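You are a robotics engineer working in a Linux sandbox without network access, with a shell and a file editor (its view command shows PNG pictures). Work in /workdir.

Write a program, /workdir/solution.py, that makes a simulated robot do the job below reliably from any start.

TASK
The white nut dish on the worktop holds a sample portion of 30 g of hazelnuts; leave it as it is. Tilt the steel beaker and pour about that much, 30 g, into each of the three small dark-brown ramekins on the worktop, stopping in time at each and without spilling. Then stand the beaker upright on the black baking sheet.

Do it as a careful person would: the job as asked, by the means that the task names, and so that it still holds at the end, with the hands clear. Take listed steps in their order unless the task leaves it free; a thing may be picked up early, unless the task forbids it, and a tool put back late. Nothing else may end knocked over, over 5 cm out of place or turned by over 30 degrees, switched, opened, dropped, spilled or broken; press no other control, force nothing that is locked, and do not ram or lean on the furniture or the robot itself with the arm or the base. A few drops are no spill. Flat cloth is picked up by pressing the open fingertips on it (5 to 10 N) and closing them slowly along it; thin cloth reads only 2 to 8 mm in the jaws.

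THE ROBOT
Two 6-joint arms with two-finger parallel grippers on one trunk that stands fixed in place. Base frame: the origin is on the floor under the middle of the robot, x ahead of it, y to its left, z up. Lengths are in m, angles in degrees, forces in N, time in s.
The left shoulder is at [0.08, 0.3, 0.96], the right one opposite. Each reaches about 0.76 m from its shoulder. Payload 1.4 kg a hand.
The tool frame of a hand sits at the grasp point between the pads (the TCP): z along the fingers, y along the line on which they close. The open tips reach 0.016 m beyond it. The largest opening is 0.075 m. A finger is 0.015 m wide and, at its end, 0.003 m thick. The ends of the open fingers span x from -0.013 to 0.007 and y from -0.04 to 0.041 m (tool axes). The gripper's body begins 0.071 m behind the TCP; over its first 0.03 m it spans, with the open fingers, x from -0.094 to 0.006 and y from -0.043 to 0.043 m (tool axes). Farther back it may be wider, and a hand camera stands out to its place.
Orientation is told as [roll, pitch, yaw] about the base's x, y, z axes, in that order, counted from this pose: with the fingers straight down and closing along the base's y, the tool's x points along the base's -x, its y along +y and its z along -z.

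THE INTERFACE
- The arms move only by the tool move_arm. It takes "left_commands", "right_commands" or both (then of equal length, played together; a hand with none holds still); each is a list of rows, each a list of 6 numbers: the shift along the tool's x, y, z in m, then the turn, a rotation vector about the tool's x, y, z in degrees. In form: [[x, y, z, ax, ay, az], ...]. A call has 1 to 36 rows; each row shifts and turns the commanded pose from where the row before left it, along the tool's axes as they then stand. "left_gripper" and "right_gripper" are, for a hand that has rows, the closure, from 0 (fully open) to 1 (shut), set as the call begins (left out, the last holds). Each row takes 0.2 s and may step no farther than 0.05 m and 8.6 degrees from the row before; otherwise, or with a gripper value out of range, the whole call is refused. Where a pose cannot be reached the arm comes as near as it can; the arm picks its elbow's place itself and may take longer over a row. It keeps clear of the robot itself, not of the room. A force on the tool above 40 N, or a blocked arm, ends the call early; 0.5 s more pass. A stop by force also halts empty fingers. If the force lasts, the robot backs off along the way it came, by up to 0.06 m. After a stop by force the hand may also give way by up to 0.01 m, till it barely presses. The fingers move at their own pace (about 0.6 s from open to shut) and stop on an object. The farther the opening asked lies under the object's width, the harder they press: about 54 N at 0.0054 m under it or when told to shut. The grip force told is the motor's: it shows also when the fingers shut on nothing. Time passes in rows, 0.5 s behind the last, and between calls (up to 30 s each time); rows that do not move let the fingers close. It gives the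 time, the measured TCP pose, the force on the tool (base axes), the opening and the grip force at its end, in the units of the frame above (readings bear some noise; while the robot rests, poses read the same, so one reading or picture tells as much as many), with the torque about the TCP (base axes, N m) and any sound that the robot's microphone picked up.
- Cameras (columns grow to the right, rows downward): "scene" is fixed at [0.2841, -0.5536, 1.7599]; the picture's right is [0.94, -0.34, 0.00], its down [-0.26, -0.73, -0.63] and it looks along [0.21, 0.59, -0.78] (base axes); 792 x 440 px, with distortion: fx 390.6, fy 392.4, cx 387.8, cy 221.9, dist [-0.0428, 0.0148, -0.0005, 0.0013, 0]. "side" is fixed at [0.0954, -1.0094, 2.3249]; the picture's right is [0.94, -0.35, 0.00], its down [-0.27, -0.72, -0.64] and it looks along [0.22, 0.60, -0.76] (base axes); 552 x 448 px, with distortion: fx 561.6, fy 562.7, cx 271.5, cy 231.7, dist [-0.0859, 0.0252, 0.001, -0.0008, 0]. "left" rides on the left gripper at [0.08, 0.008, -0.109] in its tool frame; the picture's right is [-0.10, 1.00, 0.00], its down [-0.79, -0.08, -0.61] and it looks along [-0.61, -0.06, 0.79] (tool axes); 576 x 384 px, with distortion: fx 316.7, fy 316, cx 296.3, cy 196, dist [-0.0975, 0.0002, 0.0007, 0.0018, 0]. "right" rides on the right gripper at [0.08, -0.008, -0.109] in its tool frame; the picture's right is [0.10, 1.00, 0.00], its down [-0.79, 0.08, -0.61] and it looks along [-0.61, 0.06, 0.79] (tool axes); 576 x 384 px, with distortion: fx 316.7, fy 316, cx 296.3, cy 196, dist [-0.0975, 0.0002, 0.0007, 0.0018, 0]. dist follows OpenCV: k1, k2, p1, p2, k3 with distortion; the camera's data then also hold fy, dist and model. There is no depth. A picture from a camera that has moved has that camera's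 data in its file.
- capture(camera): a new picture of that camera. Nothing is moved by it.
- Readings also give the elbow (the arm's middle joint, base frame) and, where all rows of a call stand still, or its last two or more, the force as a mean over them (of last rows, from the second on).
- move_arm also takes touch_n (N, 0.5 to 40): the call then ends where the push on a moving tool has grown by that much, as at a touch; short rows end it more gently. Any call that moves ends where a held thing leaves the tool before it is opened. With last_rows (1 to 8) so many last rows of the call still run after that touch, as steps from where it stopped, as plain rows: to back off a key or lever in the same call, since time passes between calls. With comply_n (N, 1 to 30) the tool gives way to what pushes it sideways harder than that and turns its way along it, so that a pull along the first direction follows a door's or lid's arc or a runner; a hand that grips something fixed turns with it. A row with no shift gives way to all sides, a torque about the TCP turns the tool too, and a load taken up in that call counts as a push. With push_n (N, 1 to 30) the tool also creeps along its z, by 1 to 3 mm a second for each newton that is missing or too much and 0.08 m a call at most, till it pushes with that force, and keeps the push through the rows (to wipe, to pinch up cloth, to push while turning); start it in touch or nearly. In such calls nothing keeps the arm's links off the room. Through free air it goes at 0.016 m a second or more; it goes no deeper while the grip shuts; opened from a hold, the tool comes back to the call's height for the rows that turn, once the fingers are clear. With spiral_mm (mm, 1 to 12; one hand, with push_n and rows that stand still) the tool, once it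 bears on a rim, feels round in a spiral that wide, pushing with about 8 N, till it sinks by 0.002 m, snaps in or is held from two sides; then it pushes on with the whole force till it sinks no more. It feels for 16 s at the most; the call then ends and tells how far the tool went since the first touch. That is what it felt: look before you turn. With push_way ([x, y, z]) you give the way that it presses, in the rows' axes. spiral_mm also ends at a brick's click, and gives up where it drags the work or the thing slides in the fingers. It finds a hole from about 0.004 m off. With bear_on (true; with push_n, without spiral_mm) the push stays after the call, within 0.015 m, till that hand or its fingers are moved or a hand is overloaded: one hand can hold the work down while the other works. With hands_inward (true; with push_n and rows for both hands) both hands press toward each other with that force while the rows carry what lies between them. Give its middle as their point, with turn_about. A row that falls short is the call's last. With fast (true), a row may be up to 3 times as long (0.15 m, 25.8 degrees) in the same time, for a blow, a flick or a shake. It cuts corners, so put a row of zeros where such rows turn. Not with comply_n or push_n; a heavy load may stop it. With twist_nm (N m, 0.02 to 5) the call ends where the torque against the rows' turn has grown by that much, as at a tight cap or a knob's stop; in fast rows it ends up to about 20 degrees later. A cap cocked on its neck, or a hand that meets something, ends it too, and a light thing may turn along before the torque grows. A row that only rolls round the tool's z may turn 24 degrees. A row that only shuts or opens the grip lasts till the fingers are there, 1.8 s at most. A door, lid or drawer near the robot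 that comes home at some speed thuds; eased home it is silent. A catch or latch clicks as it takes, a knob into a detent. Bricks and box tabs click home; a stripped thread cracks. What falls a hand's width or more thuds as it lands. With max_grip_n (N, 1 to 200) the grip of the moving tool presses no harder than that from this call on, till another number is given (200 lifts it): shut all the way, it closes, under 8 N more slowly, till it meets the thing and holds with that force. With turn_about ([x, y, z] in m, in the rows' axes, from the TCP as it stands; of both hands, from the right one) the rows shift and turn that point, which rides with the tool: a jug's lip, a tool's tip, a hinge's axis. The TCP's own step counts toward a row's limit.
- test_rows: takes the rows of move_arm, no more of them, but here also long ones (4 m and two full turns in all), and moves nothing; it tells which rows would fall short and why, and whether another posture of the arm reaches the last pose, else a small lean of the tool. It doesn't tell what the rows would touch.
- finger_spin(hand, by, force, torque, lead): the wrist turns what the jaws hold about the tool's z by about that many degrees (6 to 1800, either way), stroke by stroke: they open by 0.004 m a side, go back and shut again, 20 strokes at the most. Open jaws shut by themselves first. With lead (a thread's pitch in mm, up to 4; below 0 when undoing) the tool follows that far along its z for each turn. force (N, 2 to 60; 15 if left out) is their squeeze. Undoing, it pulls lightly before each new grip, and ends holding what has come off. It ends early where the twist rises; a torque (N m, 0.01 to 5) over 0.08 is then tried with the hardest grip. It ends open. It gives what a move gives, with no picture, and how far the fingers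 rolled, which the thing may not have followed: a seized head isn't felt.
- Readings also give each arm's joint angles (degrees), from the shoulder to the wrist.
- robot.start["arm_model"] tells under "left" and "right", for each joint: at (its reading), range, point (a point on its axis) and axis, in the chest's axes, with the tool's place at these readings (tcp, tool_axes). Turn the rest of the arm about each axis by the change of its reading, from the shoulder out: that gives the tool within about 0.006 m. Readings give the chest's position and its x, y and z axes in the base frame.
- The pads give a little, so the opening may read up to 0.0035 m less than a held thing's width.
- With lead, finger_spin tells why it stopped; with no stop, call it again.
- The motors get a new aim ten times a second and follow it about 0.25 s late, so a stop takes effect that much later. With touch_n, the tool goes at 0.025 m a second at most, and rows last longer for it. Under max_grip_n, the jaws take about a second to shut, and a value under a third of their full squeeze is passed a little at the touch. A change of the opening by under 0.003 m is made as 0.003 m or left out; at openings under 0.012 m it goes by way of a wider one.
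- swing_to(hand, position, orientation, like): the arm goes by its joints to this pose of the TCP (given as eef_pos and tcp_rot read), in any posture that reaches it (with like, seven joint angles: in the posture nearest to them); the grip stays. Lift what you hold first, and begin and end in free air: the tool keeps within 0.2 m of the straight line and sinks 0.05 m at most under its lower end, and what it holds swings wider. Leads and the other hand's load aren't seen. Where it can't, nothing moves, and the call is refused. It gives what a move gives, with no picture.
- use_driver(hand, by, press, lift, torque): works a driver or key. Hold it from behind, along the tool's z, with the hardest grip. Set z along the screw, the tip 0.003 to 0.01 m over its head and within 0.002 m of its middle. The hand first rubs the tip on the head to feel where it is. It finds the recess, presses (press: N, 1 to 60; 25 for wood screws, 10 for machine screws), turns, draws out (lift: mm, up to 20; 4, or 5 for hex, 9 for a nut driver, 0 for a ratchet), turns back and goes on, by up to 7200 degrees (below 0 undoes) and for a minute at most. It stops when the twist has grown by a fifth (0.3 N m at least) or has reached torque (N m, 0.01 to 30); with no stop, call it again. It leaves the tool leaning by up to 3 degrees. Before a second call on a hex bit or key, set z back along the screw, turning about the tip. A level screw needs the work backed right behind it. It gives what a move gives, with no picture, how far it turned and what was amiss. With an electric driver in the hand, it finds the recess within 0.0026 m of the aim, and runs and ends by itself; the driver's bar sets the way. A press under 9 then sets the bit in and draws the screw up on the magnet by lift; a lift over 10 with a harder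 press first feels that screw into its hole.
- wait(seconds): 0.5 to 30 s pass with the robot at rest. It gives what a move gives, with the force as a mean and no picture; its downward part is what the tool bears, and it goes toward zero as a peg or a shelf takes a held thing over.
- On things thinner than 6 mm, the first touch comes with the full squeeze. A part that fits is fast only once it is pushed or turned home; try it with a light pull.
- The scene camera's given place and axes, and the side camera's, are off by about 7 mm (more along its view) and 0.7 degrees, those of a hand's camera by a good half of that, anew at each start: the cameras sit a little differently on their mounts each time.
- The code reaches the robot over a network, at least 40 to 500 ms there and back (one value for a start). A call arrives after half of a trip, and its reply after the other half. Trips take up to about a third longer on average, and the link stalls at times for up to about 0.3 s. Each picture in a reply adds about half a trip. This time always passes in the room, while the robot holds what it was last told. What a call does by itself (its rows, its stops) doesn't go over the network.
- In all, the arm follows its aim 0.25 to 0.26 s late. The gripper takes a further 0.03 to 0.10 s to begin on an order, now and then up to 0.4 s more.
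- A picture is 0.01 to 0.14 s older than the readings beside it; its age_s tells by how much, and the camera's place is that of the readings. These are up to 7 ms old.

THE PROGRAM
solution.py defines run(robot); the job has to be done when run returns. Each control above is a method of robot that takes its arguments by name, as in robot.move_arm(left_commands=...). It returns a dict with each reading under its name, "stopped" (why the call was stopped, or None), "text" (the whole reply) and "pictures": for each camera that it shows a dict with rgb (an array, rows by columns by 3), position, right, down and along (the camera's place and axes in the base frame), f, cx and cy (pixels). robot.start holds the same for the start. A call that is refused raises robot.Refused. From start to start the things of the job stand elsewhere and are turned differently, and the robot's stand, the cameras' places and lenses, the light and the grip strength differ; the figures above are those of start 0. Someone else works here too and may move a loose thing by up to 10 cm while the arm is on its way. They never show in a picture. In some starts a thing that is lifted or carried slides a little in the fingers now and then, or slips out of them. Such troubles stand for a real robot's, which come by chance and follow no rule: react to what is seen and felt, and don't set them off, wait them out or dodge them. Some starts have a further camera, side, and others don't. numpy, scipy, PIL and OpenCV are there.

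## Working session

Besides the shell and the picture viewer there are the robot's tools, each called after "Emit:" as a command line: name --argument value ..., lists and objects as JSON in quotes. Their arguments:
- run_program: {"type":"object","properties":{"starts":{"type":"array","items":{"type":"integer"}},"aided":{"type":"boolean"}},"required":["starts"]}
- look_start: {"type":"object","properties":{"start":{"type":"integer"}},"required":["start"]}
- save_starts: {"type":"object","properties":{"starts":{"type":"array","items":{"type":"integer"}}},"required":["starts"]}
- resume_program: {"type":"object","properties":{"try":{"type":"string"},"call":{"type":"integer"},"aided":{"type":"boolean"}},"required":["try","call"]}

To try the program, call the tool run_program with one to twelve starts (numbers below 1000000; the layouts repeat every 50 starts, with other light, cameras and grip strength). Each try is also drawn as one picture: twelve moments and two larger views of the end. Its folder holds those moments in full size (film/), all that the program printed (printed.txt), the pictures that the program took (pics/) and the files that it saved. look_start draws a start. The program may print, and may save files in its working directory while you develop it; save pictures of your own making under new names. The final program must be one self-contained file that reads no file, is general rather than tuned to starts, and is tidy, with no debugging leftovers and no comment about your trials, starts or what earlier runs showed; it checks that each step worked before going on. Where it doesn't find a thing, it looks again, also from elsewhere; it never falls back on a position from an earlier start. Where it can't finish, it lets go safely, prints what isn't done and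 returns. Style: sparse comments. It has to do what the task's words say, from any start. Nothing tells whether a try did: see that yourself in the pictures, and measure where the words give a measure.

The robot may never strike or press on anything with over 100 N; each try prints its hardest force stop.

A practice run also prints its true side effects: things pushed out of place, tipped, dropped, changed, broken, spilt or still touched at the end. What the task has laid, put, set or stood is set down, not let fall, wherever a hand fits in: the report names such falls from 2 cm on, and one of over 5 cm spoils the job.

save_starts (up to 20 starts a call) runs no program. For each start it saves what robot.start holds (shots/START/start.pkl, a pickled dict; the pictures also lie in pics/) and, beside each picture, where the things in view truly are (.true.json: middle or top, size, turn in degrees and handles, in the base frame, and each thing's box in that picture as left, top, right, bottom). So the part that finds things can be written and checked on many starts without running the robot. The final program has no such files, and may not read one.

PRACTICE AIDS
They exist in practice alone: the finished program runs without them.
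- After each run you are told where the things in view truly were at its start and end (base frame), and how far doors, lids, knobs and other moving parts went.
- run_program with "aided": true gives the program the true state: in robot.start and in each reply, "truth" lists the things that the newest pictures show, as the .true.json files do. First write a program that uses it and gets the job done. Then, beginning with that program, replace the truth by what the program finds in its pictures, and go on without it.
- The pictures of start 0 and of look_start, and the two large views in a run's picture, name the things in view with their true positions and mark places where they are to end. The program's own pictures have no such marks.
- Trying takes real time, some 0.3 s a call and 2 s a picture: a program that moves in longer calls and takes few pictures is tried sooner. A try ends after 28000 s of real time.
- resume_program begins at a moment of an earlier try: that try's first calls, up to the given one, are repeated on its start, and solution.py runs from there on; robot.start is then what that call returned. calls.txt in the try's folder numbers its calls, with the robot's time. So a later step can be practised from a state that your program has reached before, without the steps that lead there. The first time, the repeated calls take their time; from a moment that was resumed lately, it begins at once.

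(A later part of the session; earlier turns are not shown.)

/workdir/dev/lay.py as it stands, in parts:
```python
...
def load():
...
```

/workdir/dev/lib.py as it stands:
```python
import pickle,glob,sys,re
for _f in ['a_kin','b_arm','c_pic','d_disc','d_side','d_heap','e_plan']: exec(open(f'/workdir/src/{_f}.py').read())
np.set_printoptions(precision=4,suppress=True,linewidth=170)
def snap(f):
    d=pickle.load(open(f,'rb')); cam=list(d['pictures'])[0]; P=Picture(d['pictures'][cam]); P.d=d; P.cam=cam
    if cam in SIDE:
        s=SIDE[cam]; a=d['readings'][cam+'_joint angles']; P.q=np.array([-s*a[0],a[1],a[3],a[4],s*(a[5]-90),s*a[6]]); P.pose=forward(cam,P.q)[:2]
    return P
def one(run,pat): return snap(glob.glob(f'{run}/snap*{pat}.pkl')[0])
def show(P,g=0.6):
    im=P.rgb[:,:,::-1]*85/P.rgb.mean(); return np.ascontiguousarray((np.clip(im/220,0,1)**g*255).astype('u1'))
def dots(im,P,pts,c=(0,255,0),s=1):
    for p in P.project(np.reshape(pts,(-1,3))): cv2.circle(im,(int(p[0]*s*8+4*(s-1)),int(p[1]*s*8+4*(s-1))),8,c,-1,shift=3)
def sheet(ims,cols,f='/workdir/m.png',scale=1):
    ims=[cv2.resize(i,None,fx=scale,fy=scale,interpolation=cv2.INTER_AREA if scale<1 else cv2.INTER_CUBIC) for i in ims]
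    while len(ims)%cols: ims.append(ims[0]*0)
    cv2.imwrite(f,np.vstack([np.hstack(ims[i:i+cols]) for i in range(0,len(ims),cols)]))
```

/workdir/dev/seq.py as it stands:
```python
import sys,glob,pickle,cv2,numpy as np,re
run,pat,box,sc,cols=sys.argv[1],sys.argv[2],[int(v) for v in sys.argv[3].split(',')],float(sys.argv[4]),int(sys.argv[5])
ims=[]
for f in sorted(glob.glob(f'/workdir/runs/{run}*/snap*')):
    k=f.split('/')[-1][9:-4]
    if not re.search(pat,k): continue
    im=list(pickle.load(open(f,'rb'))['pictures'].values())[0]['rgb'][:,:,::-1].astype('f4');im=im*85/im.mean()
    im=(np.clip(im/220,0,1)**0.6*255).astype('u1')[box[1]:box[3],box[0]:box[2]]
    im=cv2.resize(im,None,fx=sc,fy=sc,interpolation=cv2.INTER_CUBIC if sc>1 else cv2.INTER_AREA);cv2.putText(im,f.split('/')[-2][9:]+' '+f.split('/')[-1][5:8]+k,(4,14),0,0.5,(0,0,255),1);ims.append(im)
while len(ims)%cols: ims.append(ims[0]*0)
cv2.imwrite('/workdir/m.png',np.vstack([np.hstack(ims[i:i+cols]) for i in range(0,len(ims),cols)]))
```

View /workdir/m.png

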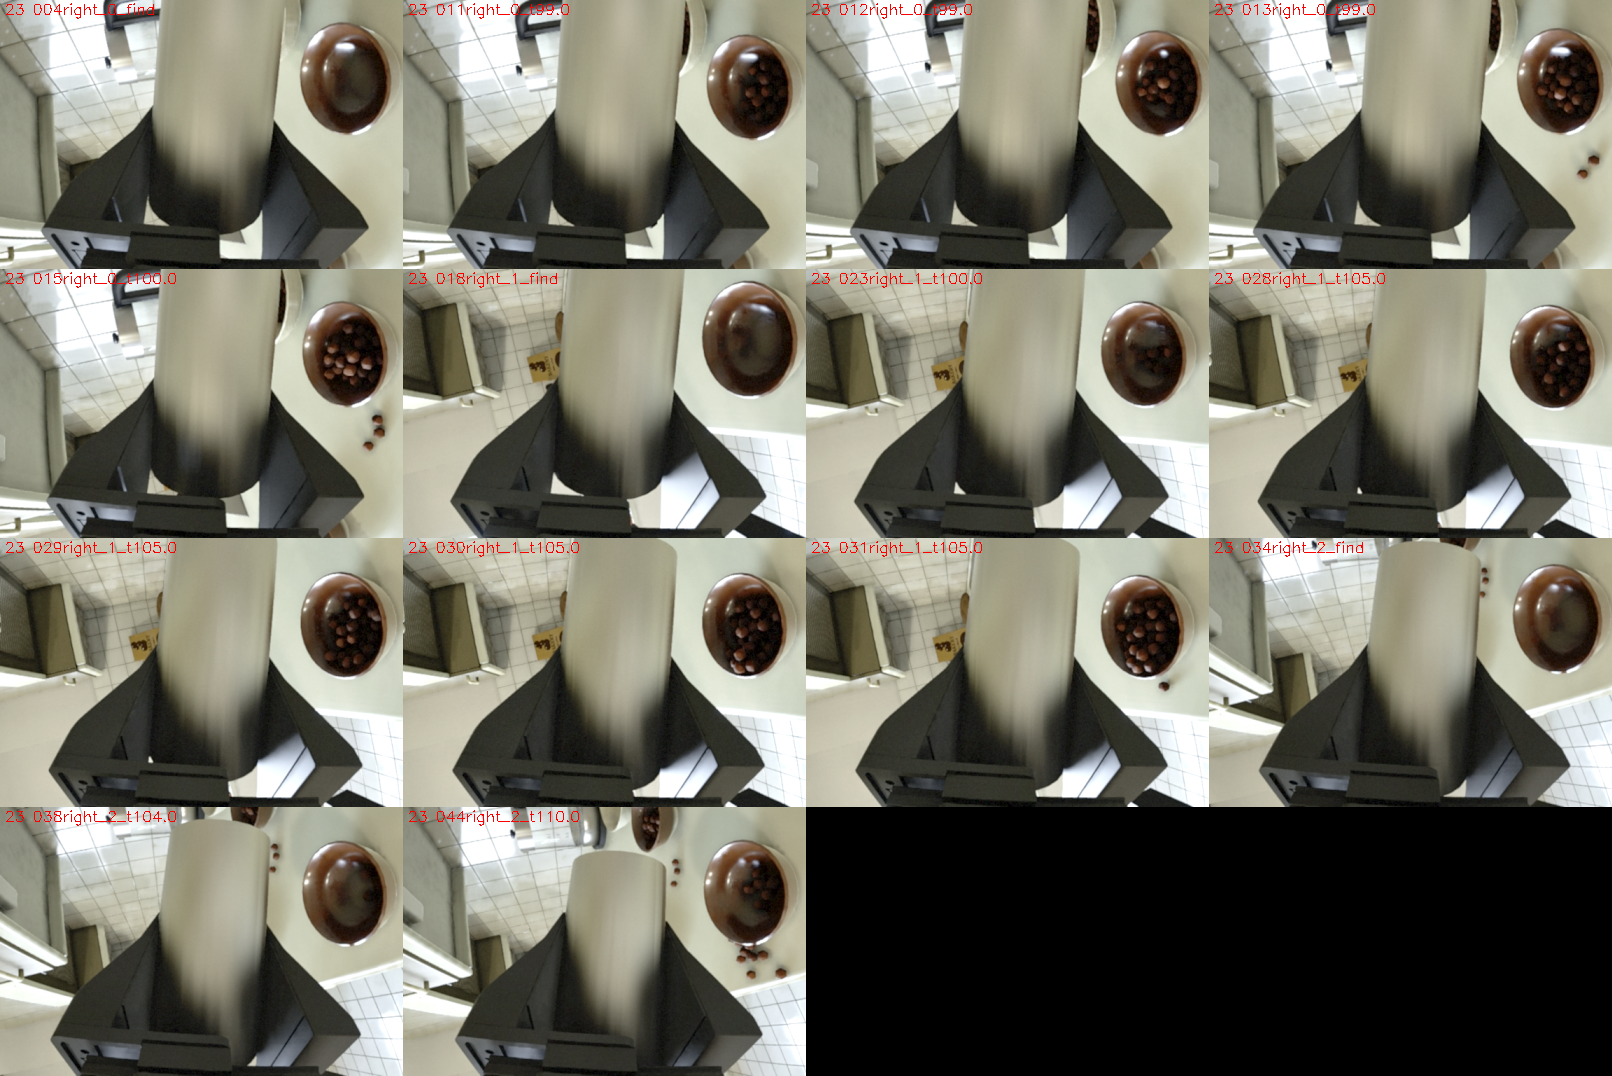

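```bash
cd /workdir; for s in 6 10 14 16 20 25 28; do echo == $s; cat runs/016_start$s/printed.txt | cut -c1-300 | head -8; done; cat dev/t2.py; ls runs | cut -c1-3 | uniq -c
```

```text
== 6
B shut 0.0649 0.0647 [-0.0391 -0.     -0.014 ]
93:0 95:0 97:0 99:0 101:4 102:7 103:9 103.5:26 103.5:30 open 0.0642
101.5:2 102.5:1 103.5:1 104.5:6 105.5:8 106.5:13 106.5:12 107:23 107:29 open 0.0642
105:9 105:12 105:10 105.5:10 106:11 106.5:17 106.5:16 107:16 107.5:18 108:25 108:26 108.5:21 109:23 109.5:21 110:24 110.5:31 open 0.064
held 0.0057
== 10
A shut 0.0701 0.0701 [-0.0362 -0.     -0.0134]
93:1 95:0 97:5 98:10 98:17 98:17 98.5:20 98.5:31 open 0.0698
96.5:4 97.5:6 98.5:11 98.5:12 99:15 99.5:22 99.5:20 100:29 open 0.0698
98:0 99:5 100:7 101:11 101:15 101:16 101.5:22 101.5:25 101.5:29 open 0.0698
held 0.0058
== 14
B shut 0.0686 0.0686 [-0.0376 -0.     -0.0124]
93:2 95:5 96:5 97:9 97:13 97:15 97.5:21 97.5:20 98:31 open 0.0684
96:0 97:0 98:0 99:1 100:1 101:1 102:7 103:7 104:9 104:24 104:31 open 0.0684
102:4 103:14 103:15 103.5:20 103.5:29 open 0.0683
held 0.0029
== 16
C shut 0.0688 0.0688 [-0.0377 -0.     -0.0137]
93:0 95:0 97:1 99:1 101:5 102:12 102:27 102:27 102.5:38 open 0.0688
100.5:1 101.5:2 102.5:3 103.5:14 103.5:16 104:15 104.5:19 104.5:23 104.5:29 open 0.0688
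102.5:0 103.5:2 104.5:3 105.5:10 105.5:13 105.5:15 106:19 106:20 106.5:25 106.5:25 107:37 open 0.0685
   !! 111 move_arm None ["right hand out of reach, approached as far as the arm can: row 5 (row 5: the arm can't take that pose from thi"]
held 0.0053
== 20
B shut 0.068 0.068 [-0.0393 -0.     -0.0139]
93:0 95:2 97:4 98:6 99:13 99:13 99.5:18 99.5:19 100:20 100.5:26 100.5:29 open 0.0678
98.5:0 99.5:3 100.5:3 101.5:4 102.5:2 103.5:6 104.5:16 104.5:18 105:20 105:25 105:26 105.5:28 open 0.0678
103.5:0 104.5:7 105.5:6 106.5:21 106.5:22 107:25 107:35 open 0.0678
held 0.0063
== 25
A shut 0.0688 0.0688 [-0.0403 -0.     -0.0155]
93:1 95:7 96:6 97:16 97:14 97.5:19 97.5:24 97.5:26 98:25 98.5:23 99:23 99.5:27 100:28 open 0.0684
98:1 99:5 100:6 101:20 101:23 101:27 101:26 101.5:33 open 0.0684
99.5:0 100.5:1 101.5:1 102.5:1 103.5:15 103.5:19 103.5:19 104:19 104.5:18 105:34 open 0.0684
held 0.0042
== 28
C shut 0.0657 0.0647 [-0.0363 -0.     -0.0138]
93:0 95:0 97:1 99:1 101:3 102:5 103:14 103:28 open 0.0644
101:1 102:6 103:7 104:23 104:29 open 0.0642
102:1 103:10 103:12 103.5:12 104:11 104.5:12 105:13 105.5:13 106:18 106:22 106:21 106.5:25 106.5:31 open 0.0641
held 0.0079
exec(open('/workdir/dev/lib.py').read())
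ims=[]
for run in sorted(glob.glob('runs/'+sys.argv[1]+'*')):
    row=[]; place=None
    for f in sorted(glob.glob(run+'/snap*')):
        if not re.search(sys.argv[2],f): continue
        P=snap(f)
        if place is None:
            ray=unit(np.array([.66,-.2,1])@P.axes); place=P.eye+.22*ray
        r=find_rim(P,place,RAMEKIN_RADIUS); place=r.place
        # upright virtual camera
        d=unit(place-P.eye); a=unit(np.cross(d,UP)); b=np.cross(d,a); n=int(sys.argv[3])
        u,v=np.meshgrid(np.linspace(-.048,.048,n),np.linspace(-.04,.04,int(n*.83)))
        im=np.nan_to_num(P.sample(place+u[...,None]*a+v[...,None]*b))/worktop_colour(P,place)
        im=np.ascontiguousarray((np.clip(im/.8,0,1)**.55*255).astype('u1')[...,::-1]); cv2.putText(im,f.split('_')[-1][:-4],(2,12),0,.45,(255,0,0),1); ims.append(im)
sheet(ims,int(sys.argv[4]))
      1 003
      1 004
      1 005
      1 006
      1 007
      1 008
      1 009
      1 010
      1 011
      1 012
      4 013
      4 014
     12 015
     12 016
```

```bash
cd /workdir; for i in 3 4 5 6 7 8 9 10; do echo "== e$i"; tail -n 14 dev/e$i.py | cut -c1-230; done
```

```text
== e3
    def path(dq, prof): return [fk(h, q0 + np.array(dq) * k) for k in prof]
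    prof = [.5, 1, 1, .7, .45, .25, .1, 0, 0, 0]
    for i in range(3):
        for s in (1, -1):
            b.follow(h, path([0, 0, 0, 5 * s, 0, 0], prof)); show(b, h, 'j4 %d' % s)
    print(b.r['text'])
    b.r = robot.wait(seconds=3); show(b, h, 'wait'); print(b.r['text'])
    for i in range(3):
        for s in (1, -1):
            b.follow(h, path([0, 3 * s, 3 * s, 3 * s, 0, 0], [.3, .65, 1, 1, .7, .45, .25, .1, 0, 0, 0])); show(b, h, 'all %d' % s)
    for s in (1, -1, 1):
        b.follow(h, path([0, 0, 0, 3 * s, 0, 0], [(-1) ** k * (1 - k / 16) for k in range(16)] + [0, 0])); show(b, h, 'decay %d' % s)
    for k in (-3, -2, -1, 0, 1, 2, 1, 0, -1):
        b.follow(h, path([0, 0, 0, k, 0, 0], [1])); show(b, h, 'step %d' % k)
== e4
        return ik(h, *pour_pose(grip, np.array([*c, z + max(0, 80 - th) * 0.002]) - 0.018 * u, phi, th, -75))[0]
    A.swing(ik(h, np.array([0.62, -0.1, 1.10]), side_R(20, 20))[0])
    A.to(at(0)); A.go([at(t) for t in range(5, 76, 5)])
    L = J(b, 'left'); L.swing([0, 0, 100, 20, -50, 100]); L.to(np.array([-4, 30, 71, 46, -45, 84.]))
    r = b.snap('left', '75'); print(things(r, 'steel beaker'), things(r, 'ramekin')); b.snap('right', '75')
    th = 75
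    while th < 100:
        d = 4 if th < 82 else 1.5
        A.go([at(th + d * k / 3) for k in (1, 2, 3)]); th += d
        r = b.snap('left', str(th)); print(th, [(t['centre'], t['tilt']) for t in things(r, 'steel beaker')], things(r, 'ramekin')[0]['centre'])
    b.snap('left', 'again'); b.snap('right', 'end'); b.snap('scene', 'end')
    A.go([at(t) for t in range(95, 0, -5)]); b.snap('left', 'after')
    A.to(ik(h, np.array([0.55, -0.2, 1.10]), side_R(10, 20))[0]); b.snap('left', 'after')
    L.to(np.array([-19., 29., 73., 39., -9., 108.])); b.snap('left', 'top')
== e5
    for i in range(n + 1):
        s = (-1) ** i
        quiet(b.follow, h, [fk(h, q0 + np.array([0, 0, 0, s * amp * k, 0, 0])) for k in (prof if i else [1])])
        D.append(joints(h, b.r)[3] - q0[3] - s * amp); T.append(tau4(h, b.r))
    D = np.array(D[1:]); m = (D[1:] + D[:-1]) / 2
    print(tag, amp, prof, 'mean %.3f' % D.mean(), 'half %.2f' % ((D[::2].mean() - D[1::2].mean()) / 2), 'sd %.3f %.3f pair sd %.3f' % (D[::2].std(ddof=1), D[1::2].std(ddof=1), m.std()), 'tau %.3f' % np.mean(T), D.round(2), b.r['cl
    quiet(b.follow, h, [fk(h, q0)])
    return D
def run(robot):
    b = Bot(robot); h = 'right'
    q0 = ik(h, np.array([0.62, -0.17, 1.12]), side_R(13, 10))[0].round(); p, R = fk(h, q0); print(q0)
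    b.r = robot.swing_to(hand=h, position=list(p), orientation=list(to_rpy(R))); b.cmd[h] = (p, R)
    for amp, prof in [(1, [1]), (2, [1]), (4, [1]), (1.5, [0, 1]), (3, [-.33, .33, 1]), (1.5, [-.6, -.2, .2, .6, 1]), (0.7, [1])]:
        series(b, h, q0, amp, prof, 12, 'W')
== e6
    b = Bot(robot); h = 'right'; A = J(b, h); A.mass = 0.28
    A.swing(ik(h, np.array([0.62, -0.12, 1.10]), side_R(20, 20))[0])
    A.to(at(0)); A.go([at(t) for t in range(5, 61, 5)])
    L = J(b, 'left'); L.swing([0, 0, 100, 20, -50, 100]); L.to(np.array([0, 0, 90, 0, -30, 0.]));L.to(np.array([0, 5, 95, -10, -50, -110.])); L.to(np.array(VIEW))
    th = 60; last = quiet(b.snap, 'left', str(th))
    while th < 114:
        d = 2 if th < 90 else 1
        quiet(A.go, [at(th + d * k / 2) for k in (1, 2)]); th += d
        r = quiet(b.snap, 'left', str(th)); ch = []
        for i in range(25 if th > 88 else 0):
            r2 = quiet(b.snap, 'left', '%d-%d' % (th, i)); ch.append(change(r['pictures']['left'], r2['pictures']['left'])); r = r2
            if ch[-1] < 30: break
        print(th, b.r['clock'], '%.1f' % tilt_of(b, h, GRIP), [t['tilt'] for t in things(r, 'steel beaker')], ch)
        if len(ch) > 2: A.mass -= 0.03
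== e7
def run(robot):
    b, A = resume(robot, 70)
    d0 = dark(quiet(b.snap, 'left', '70')); n = 0
    for pk in range(84, 112, 2):
        quiet(A.go, [at(t) for t in (pk - 15, pk - 7.5, pk, pk - 7.5, pk - 15)])
        r = quiet(b.snap, 'left', str(pk)); r2 = quiet(b.snap, 'left', '%d-1' % pk); d = dark(r2)
        print(pk, b.r['clock'], '%.1f' % tilt_of(b, 'right', GRIP), dark(r), d)
        if d > d0 + 60: n += 1
        d0 = d
        if n >= 4: break
== e8
    L = J(b, 'left'); L.swing([0, 5, 95, -10, -50, -110.]); L.to(np.array([0, 0, 90, 0, -30, 0.])); L.to(np.array([0, 0, 100, 20, -50, 100.]))
    A.to(at(70, 1.02)); A.to(at(70, 1.02, c)); A.to(at(70, 0.985, c))
    L.to(np.array([-7, 31, 79, 24, -43, 92.]))
    for pk in [90, 94, 96, 97, 98, 99, 100, 101, 102, 103, 104]:
        quiet(A.go, [at(t, 0.985, c) for t in (pk - 15, pk - 7.5, pk, pk - 7.5, pk - 15, pk - 22.5, pk - 30)])
        r = quiet(b.snap, 'left', str(pk)); r2 = quiet(b.snap, 'left', '%d-1' % pk)
        quiet(A.go, [at(t, 0.985, c) for t in (pk - 22.5, pk - 15)])
    A.go([at(t, 0.985, c) for t in range(85, 0, -5)]); A.to(ik('right', np.array([0.58, -0.15, 1.03]), side_R(15, 20))[0])
    for i in range(3): b.snap('left', 'away')
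    b.snap('scene', 'away'); b.snap('side', 'away')
    L.to(np.array([-19., 29., 73., 39., -9., 108.])); 
    for i in range(3): b.snap('left', 'top')
    L.to(np.array([-19., 32., 73., 39., -9., 108.])); 
    for i in range(3): b.snap('left', 'near')
== e9
def run(robot):
    b, A = resume(robot, 70)
    for pk in range(84, PKMAX + 1, 2):
        quiet(A.go, [at(t) for t in (pk - 15, pk - 7.5, pk, pk - 7.5, pk - 15)])
        print(pk, b.r['clock'], '%.1f' % tilt_of(b, 'right', GRIP))
    b.snap('left', 'end')
== e10
def run(robot):
    b, A = resume(robot, 99)
    A.mass=0.15
    q = A.q.copy(); q[3] += 50; q[1] -= 20; q[4] = -75; q[5] = 116
    A.to(q); print(tilt_of(b, 'right', GRIP)); robot.wait(seconds=6)
    b.snap('left', 'end')
```

```bash
cd /workdir; python dev/seq.py '016' 'look' 288,40,576,300 0.9 6 && echo ok
```

```text
ok
```

View /workdir/m.png

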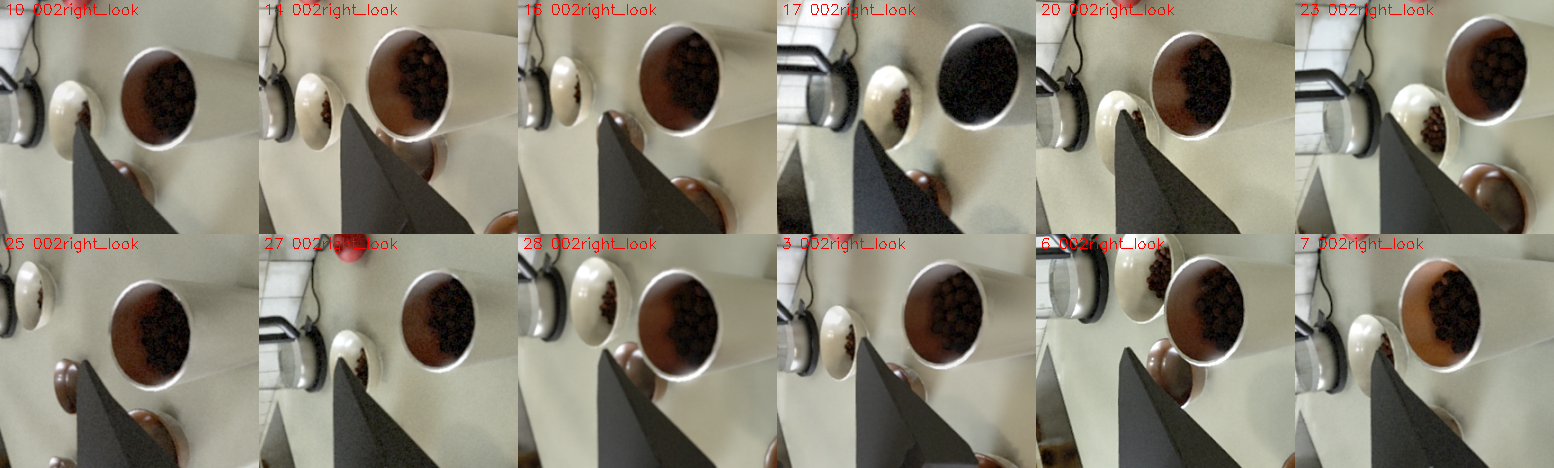

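```bash
cd /workdir; which gcc cc g++ clang tcc; python -c "import numba" ; python -c "import torch"; python -c "import sklearn"; python -c "import mujoco"; python --version; cat dev/lay.py; python - <<'E'
exec(open('dev/lib.py').read())
import json,os
for s in range(40):
    f=glob.glob(f'shots/{s}/pics/*scene.true.json')
    if not f: continue
    T=json.load(open(f[0])); T=T if isinstance(T,list) else T.get('things',T)
    d=lambda c,y: round(float(np.hypot(c[0]-.06,c[1]-y)),2)
    b=[t for t in T if t['name']=='steel beaker']; r=[t for t in T if t['name']=='ramekin']
    print(s, [d(t['centre'],-.3) for t in b], int(b[0]['yaw']) if b else None, sorted((d(t['centre'],-.3),d(t['centre'],.3)) for t in r))
E
```

```text
Python 3.13.15
import json,pickle,numpy as np,os
def load():
    out={}
    for s in sorted(int(d) for d in os.listdir('/workdir/shots')):
        f=f'/workdir/shots/{s}/start.pkl'
        if not os.path.exists(f): continue
        st=pickle.load(open(f,'rb')); T={}
        for c in st['pictures']:
            for t in json.load(open(f'/workdir/shots/{s}/pics/000_{c}.true.json'))['things']: T[(t['name'],tuple(t['centre']))]=t
        g=lambda n:[t for t in T.values() if t['name']==n]
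        hx=[t['handles'][0] for t in T.values() if t['name']=='bowl cupboard drawer']
        out[s]=dict(st=st,beaker=g('steel beaker'),ram=g('ramekin'),sheet=g('small baking sheet'),dish=g('nut dish'),handle=hx,all=list(T.values()))
    return out
if __name__=='__main__':
    for s,L in load().items():
        d=lambda p,y:np.hypot(p[0]-.06,p[1]-y)
        b=L['beaker'][0]['centre']; sh=L['sheet'][0]
        print(f"{s:2d} cam",np.round(L['st']['pictures']['scene']['position'],2),'B(%.2f,%.2f) R%.2f L%.2f'%(b[0],b[1],d(b,-.3),d(b,.3)),'|',' '.join('(%.2f,%5.2f)R%.2f L%.2f'%(*r['centre'][:2],d(r['centre'],-.3),d(r['centre'],.3)) for r in sorted(L['ram'],key=lambda r:r['centre'][1])),'| S(%.2f,%.2f) %4d'%(*sh['centre'][:2],sh['yaw']),'H',np.round(L['handle'][0][:2],2) if L['handle'] else None)
0 [0.69] 83 [(0.58, 0.53), (0.71, 0.62), (0.72, 0.42)]
1 [0.68] 147 [(0.56, 0.48), (0.73, 0.65), (0.81, 0.58)]
2 [0.7] 11 [(0.64, 0.47), (0.83, 0.68), (0.87, 0.61)]
3 [0.54] 46 [(0.49, 0.52), (0.65, 0.62), (0.68, 0.47)]
4 [0.63] 36 [(0.45, 0.5), (0.62, 0.44), (0.65, 0.62)]
5 [0.74] 59 [(0.56, 0.53), (0.76, 0.53), (0.78, 0.69)]
6 [0.61] -12 [(0.51, 0.5), (0.66, 0.37), (0.71, 0.6)]
7 [0.59] 59 [(0.44, 0.58), (0.56, 0.47), (0.65, 0.62)]
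9 [0.66] -137 [(0.57, 0.52), (0.68, 0.44), (0.74, 0.58)]
10 [0.55] 78 [(0.49, 0.47), (0.62, 0.57), (0.67, 0.39)]
12 [0.7] -162 [(0.52, 0.5), (0.71, 0.65), (0.76, 0.55)]
13 [0.78] 2 [(0.58, 0.53), (0.71, 0.5), (0.76, 0.68)]
14 [0.62] 0 [(0.53, 0.57), (0.66, 0.47), (0.68, 0.66)]
15 [0.77] -143 [(0.66, 0.6), (0.76, 0.48), (0.83, 0.68)]
16 [0.54] 18 [(0.55, 0.56), (0.67, 0.43), (0.69, 0.66)]
17 [0.58] -55 [(0.5, 0.43), (0.67, 0.35), (0.67, 0.53)]
18 [0.76] 111 [(0.67, 0.55), (0.78, 0.54), (0.86, 0.72)]
19 [0.68] 78 [(0.56, 0.54), (0.72, 0.63), (0.78, 0.57)]
20 [0.62] -23 [(0.51, 0.49), (0.58, 0.35), (0.67, 0.52)]
21 [0.72] 140 [(0.63, 0.65), (0.73, 0.62), (0.77, 0.56)]
22 [0.66] -28 [(0.58, 0.47), (0.72, 0.58), (0.74, 0.44)]
23 [0.66] 93 [(0.48, 0.5), (0.65, 0.42), (0.66, 0.63)]
24 [0.67] -73 [(0.52, 0.56), (0.65, 0.62), (0.7, 0.52)]
25 [0.49] -77 [(0.52, 0.52), (0.68, 0.6), (0.7, 0.45)]
26 [0.66] 164 [(0.58, 0.49), (0.68, 0.38), (0.77, 0.57)]
27 [0.54] -6 [(0.46, 0.5), (0.6, 0.4), (0.64, 0.53)]
28 [0.58] -40 [(0.48, 0.55), (0.62, 0.49), (0.69, 0.62)]
29 [0.56] 23 [(0.55, 0.63), (0.66, 0.53), (0.72, 0.67)]
30 [0.69] -24 [(0.53, 0.52), (0.66, 0.49), (0.71, 0.63)]
31 [0.76] 165 [(0.63, 0.55), (0.76, 0.53), (0.8, 0.66)]
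32 [0.61] -63 [(0.53, 0.53), (0.67, 0.44), (0.72, 0.58)]
33 [0.66] -134 [(0.47, 0.61), (0.61, 0.47), (0.66, 0.69)]
34 [0.7] -125 [(0.5, 0.53), (0.62, 0.44), (0.66, 0.62)]
35 [0.7] -23 [(0.53, 0.55), (0.69, 0.47), (0.74, 0.65)]
36 [0.71] -136 [(0.61, 0.54), (0.71, 0.42), (0.77, 0.64)]
37 [0.7] -105 [(0.55, 0.49), (0.69, 0.39), (0.7, 0.57)]
38 [0.63] 0 [(0.55, 0.58), (0.68, 0.44), (0.68, 0.59)]
39 [0.61] -161 [(0.57, 0.48), (0.71, 0.43), (0.73, 0.58)]which: no gcc in (/usr/local/sbin:/usr/local/bin:/usr/sbin:/usr/bin:/sbin:/bin)
which: no cc in (/usr/local/sbin:/usr/local/bin:/usr/sbin:/usr/bin:/sbin:/bin)
which: no g++ in (/usr/local/sbin:/usr/local/bin:/usr/sbin:/usr/bin:/sbin:/bin)
which: no clang in (/usr/local/sbin:/usr/local/bin:/usr/sbin:/usr/bin:/sbin:/bin)
which: no tcc in (/usr/local/sbin:/usr/local/bin:/usr/sbin:/usr/bin:/sbin:/bin)
Traceback (most recent call last):
  File "<string>", line 1, in <module>
    import numba
ModuleNotFoundError: No module named 'numba'
Traceback (most recent call last):
  File "<string>", line 1, in <module>
    import torch
ModuleNotFoundError: No module named 'torch'
Traceback (most recent call last):
  File "<string>", line 1, in <module>
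    import sklearn
ModuleNotFoundError: No module named 'sklearn'
```

```bash
cd /workdir; python -c "import mujoco; print(mujoco.__version__)"; python -m pip list 2>/dev/null | head -40; nproc; free -g | head -2
```

```text
3.10.0
2
               total        used        free      shared  buff/cache   available
Mem:               3           0           3           0           0           3
```

```bash
cd /workdir; python - <<'E'
import importlib.metadata as m
print(sorted((d.metadata['Name'],d.version) for d in m.distributions()))
E
```

```text
[('PyOpenGL', '3.1.10'), ('absl-py', '2.2.2'), ('etils', '1.12.0'), ('fsspec', '2024.12.0'), ('glfw', '2.10.0'), ('importlib_resources', '6.4.4'), ('mujoco', '3.10.0'), ('numpy', '2.3.5'), ('opencv-python-headless', '4.12.0.88'), ('pillow', '12.3.0'), ('scipy', '1.16.1'), ('typing_extensions', '4.15.0'), ('zipp', '3.21.0')]
```

View /workdir/runs/016_start20/film.png

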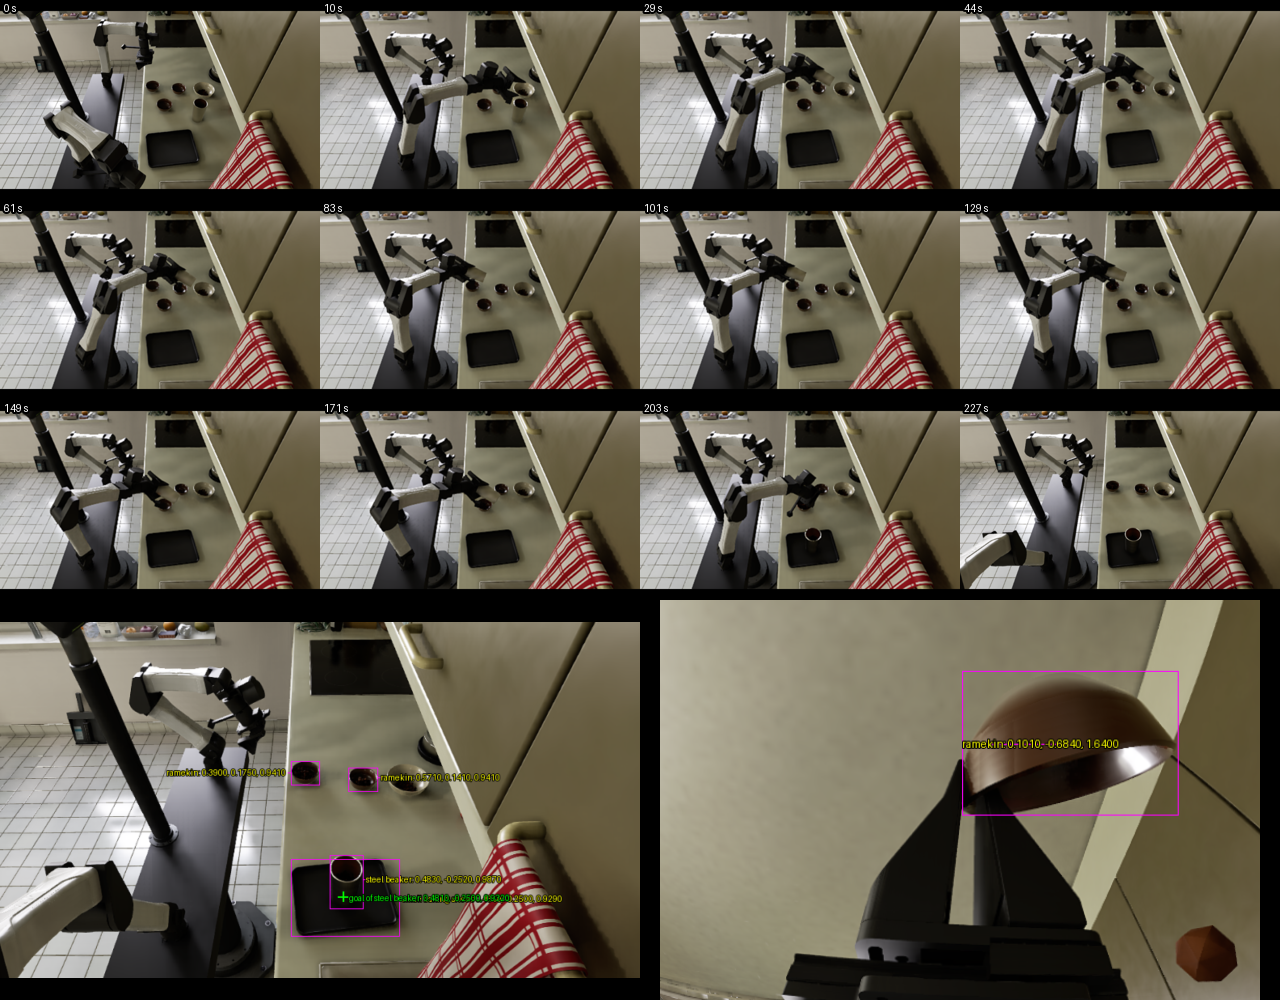

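```bash
cd /workdir; python dev/lay.py | cut -c1-200 | sed -n '1,40p' | awk 'NR%3==1'
```

```text
 0 cam [ 0.28 -0.55  1.76] B(0.70,-0.04) R0.69 L0.72 | (0.52, 0.04)R0.58 L0.53 (0.65, 0.10)R0.71 L0.62 (0.48, 0.29)R0.72 L0.42 | S(0.64,-0.27)  164 H [0.42 0.3 ]
 3 cam [ 0.34 -0.82  1.61] B(0.58,-0.15) R0.54 L0.69 | (0.47,-0.03)R0.49 L0.52 (0.62, 0.03)R0.65 L0.62 (0.52, 0.20)R0.68 L0.47 | S(0.56,-0.35)   94 H [0.37 0.25]
 6 cam [-0.01 -0.55  1.72] B(0.61,-0.03) R0.61 L0.64 | (0.46, 0.01)R0.51 L0.50 (0.63, 0.12)R0.71 L0.60 (0.43, 0.24)R0.66 L0.37 | S(0.47,-0.28)    0 H [0.37 0.25]
10 cam [ 0.43 -0.8   1.61] B(0.58,-0.12) R0.55 L0.67 | (0.44, 0.01)R0.49 L0.47 (0.57, 0.05)R0.62 L0.57 (0.45, 0.25)R0.67 L0.39 | S(0.40,-0.31)   85 H [0.32 0.25]
14 cam [0.12 0.6  2.1 ] B(0.65,-0.10) R0.62 L0.71 | (0.52,-0.04)R0.53 L0.57 (0.66, 0.01)R0.68 L0.66 (0.51, 0.17)R0.66 L0.47 | S(0.58,-0.30)  -46 H [0.42 0.3 ]
17 cam [ 0.18 -1.38  2.09] B(0.60,-0.07) R0.58 L0.65 | (0.42, 0.05)R0.50 L0.43 (0.56, 0.14)R0.67 L0.53 (0.41, 0.27)R0.67 L0.35 | S(0.57,-0.30)  140 H [0.32 0.3 ]
20 cam [ 0.4  -0.69  1.73] B(0.64,-0.07) R0.62 L0.68 | (0.46, 0.01)R0.51 L0.49 (0.56, 0.15)R0.67 L0.52 (0.39, 0.17)R0.58 L0.35 | S(0.48,-0.25)    6 H [0.32 0.3 ]
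23 cam [ 0.25 -0.78  1.68] B(0.69,-0.10) R0.66 L0.74 | (0.45,-0.02)R0.48 L0.50 (0.63, 0.04)R0.66 L0.63 (0.47, 0.21)R0.65 L0.42 | S(0.54,-0.35)   53 H [0.37 0.25]
26 cam [-0.05 -0.66  2.03] B(0.62,0.04) R0.66 L0.62 | (0.49, 0.08)R0.58 L0.49 (0.62, 0.22)R0.77 L0.57 (0.44, 0.27)R0.68 L0.38 | S(0.61,-0.27) -172 H [0.37 0.35]
29 cam [ 0.2  -1.08  1.89] B(0.61,-0.21) R0.56 L0.75 | (0.57,-0.08)R0.55 L0.63 (0.69, 0.06)R0.72 L0.67 (0.56, 0.13)R0.66 L0.53 | S(0.59,-0.41)    2 H [0.42 0.2 ]
32 cam [ 0.47 -0.84  1.58] B(0.65,-0.13) R0.61 L0.73 | (0.50, 0.01)R0.53 L0.53 (0.62, 0.16)R0.72 L0.58 (0.49, 0.22)R0.67 L0.44 | S(0.46,-0.26)    3 H [0.37 0.35]
35 cam [ 0.55 -0.87  1.56] B(0.72,-0.08) R0.70 L0.76 | (0.51,-0.01)R0.53 L0.55 (0.68, 0.11)R0.74 L0.65 (0.52, 0.21)R0.69 L0.47 | S(0.62,-0.34)  -11 H [0.47 0.25]
38 cam [0.1  0.48 1.72] B(0.66,-0.10) R0.63 L0.72 | (0.54,-0.03)R0.55 L0.58 (0.61, 0.09)R0.68 L0.59 (0.49, 0.22)R0.68 L0.44 | S(0.51,-0.35)  154 H [0.37 0.25]
```

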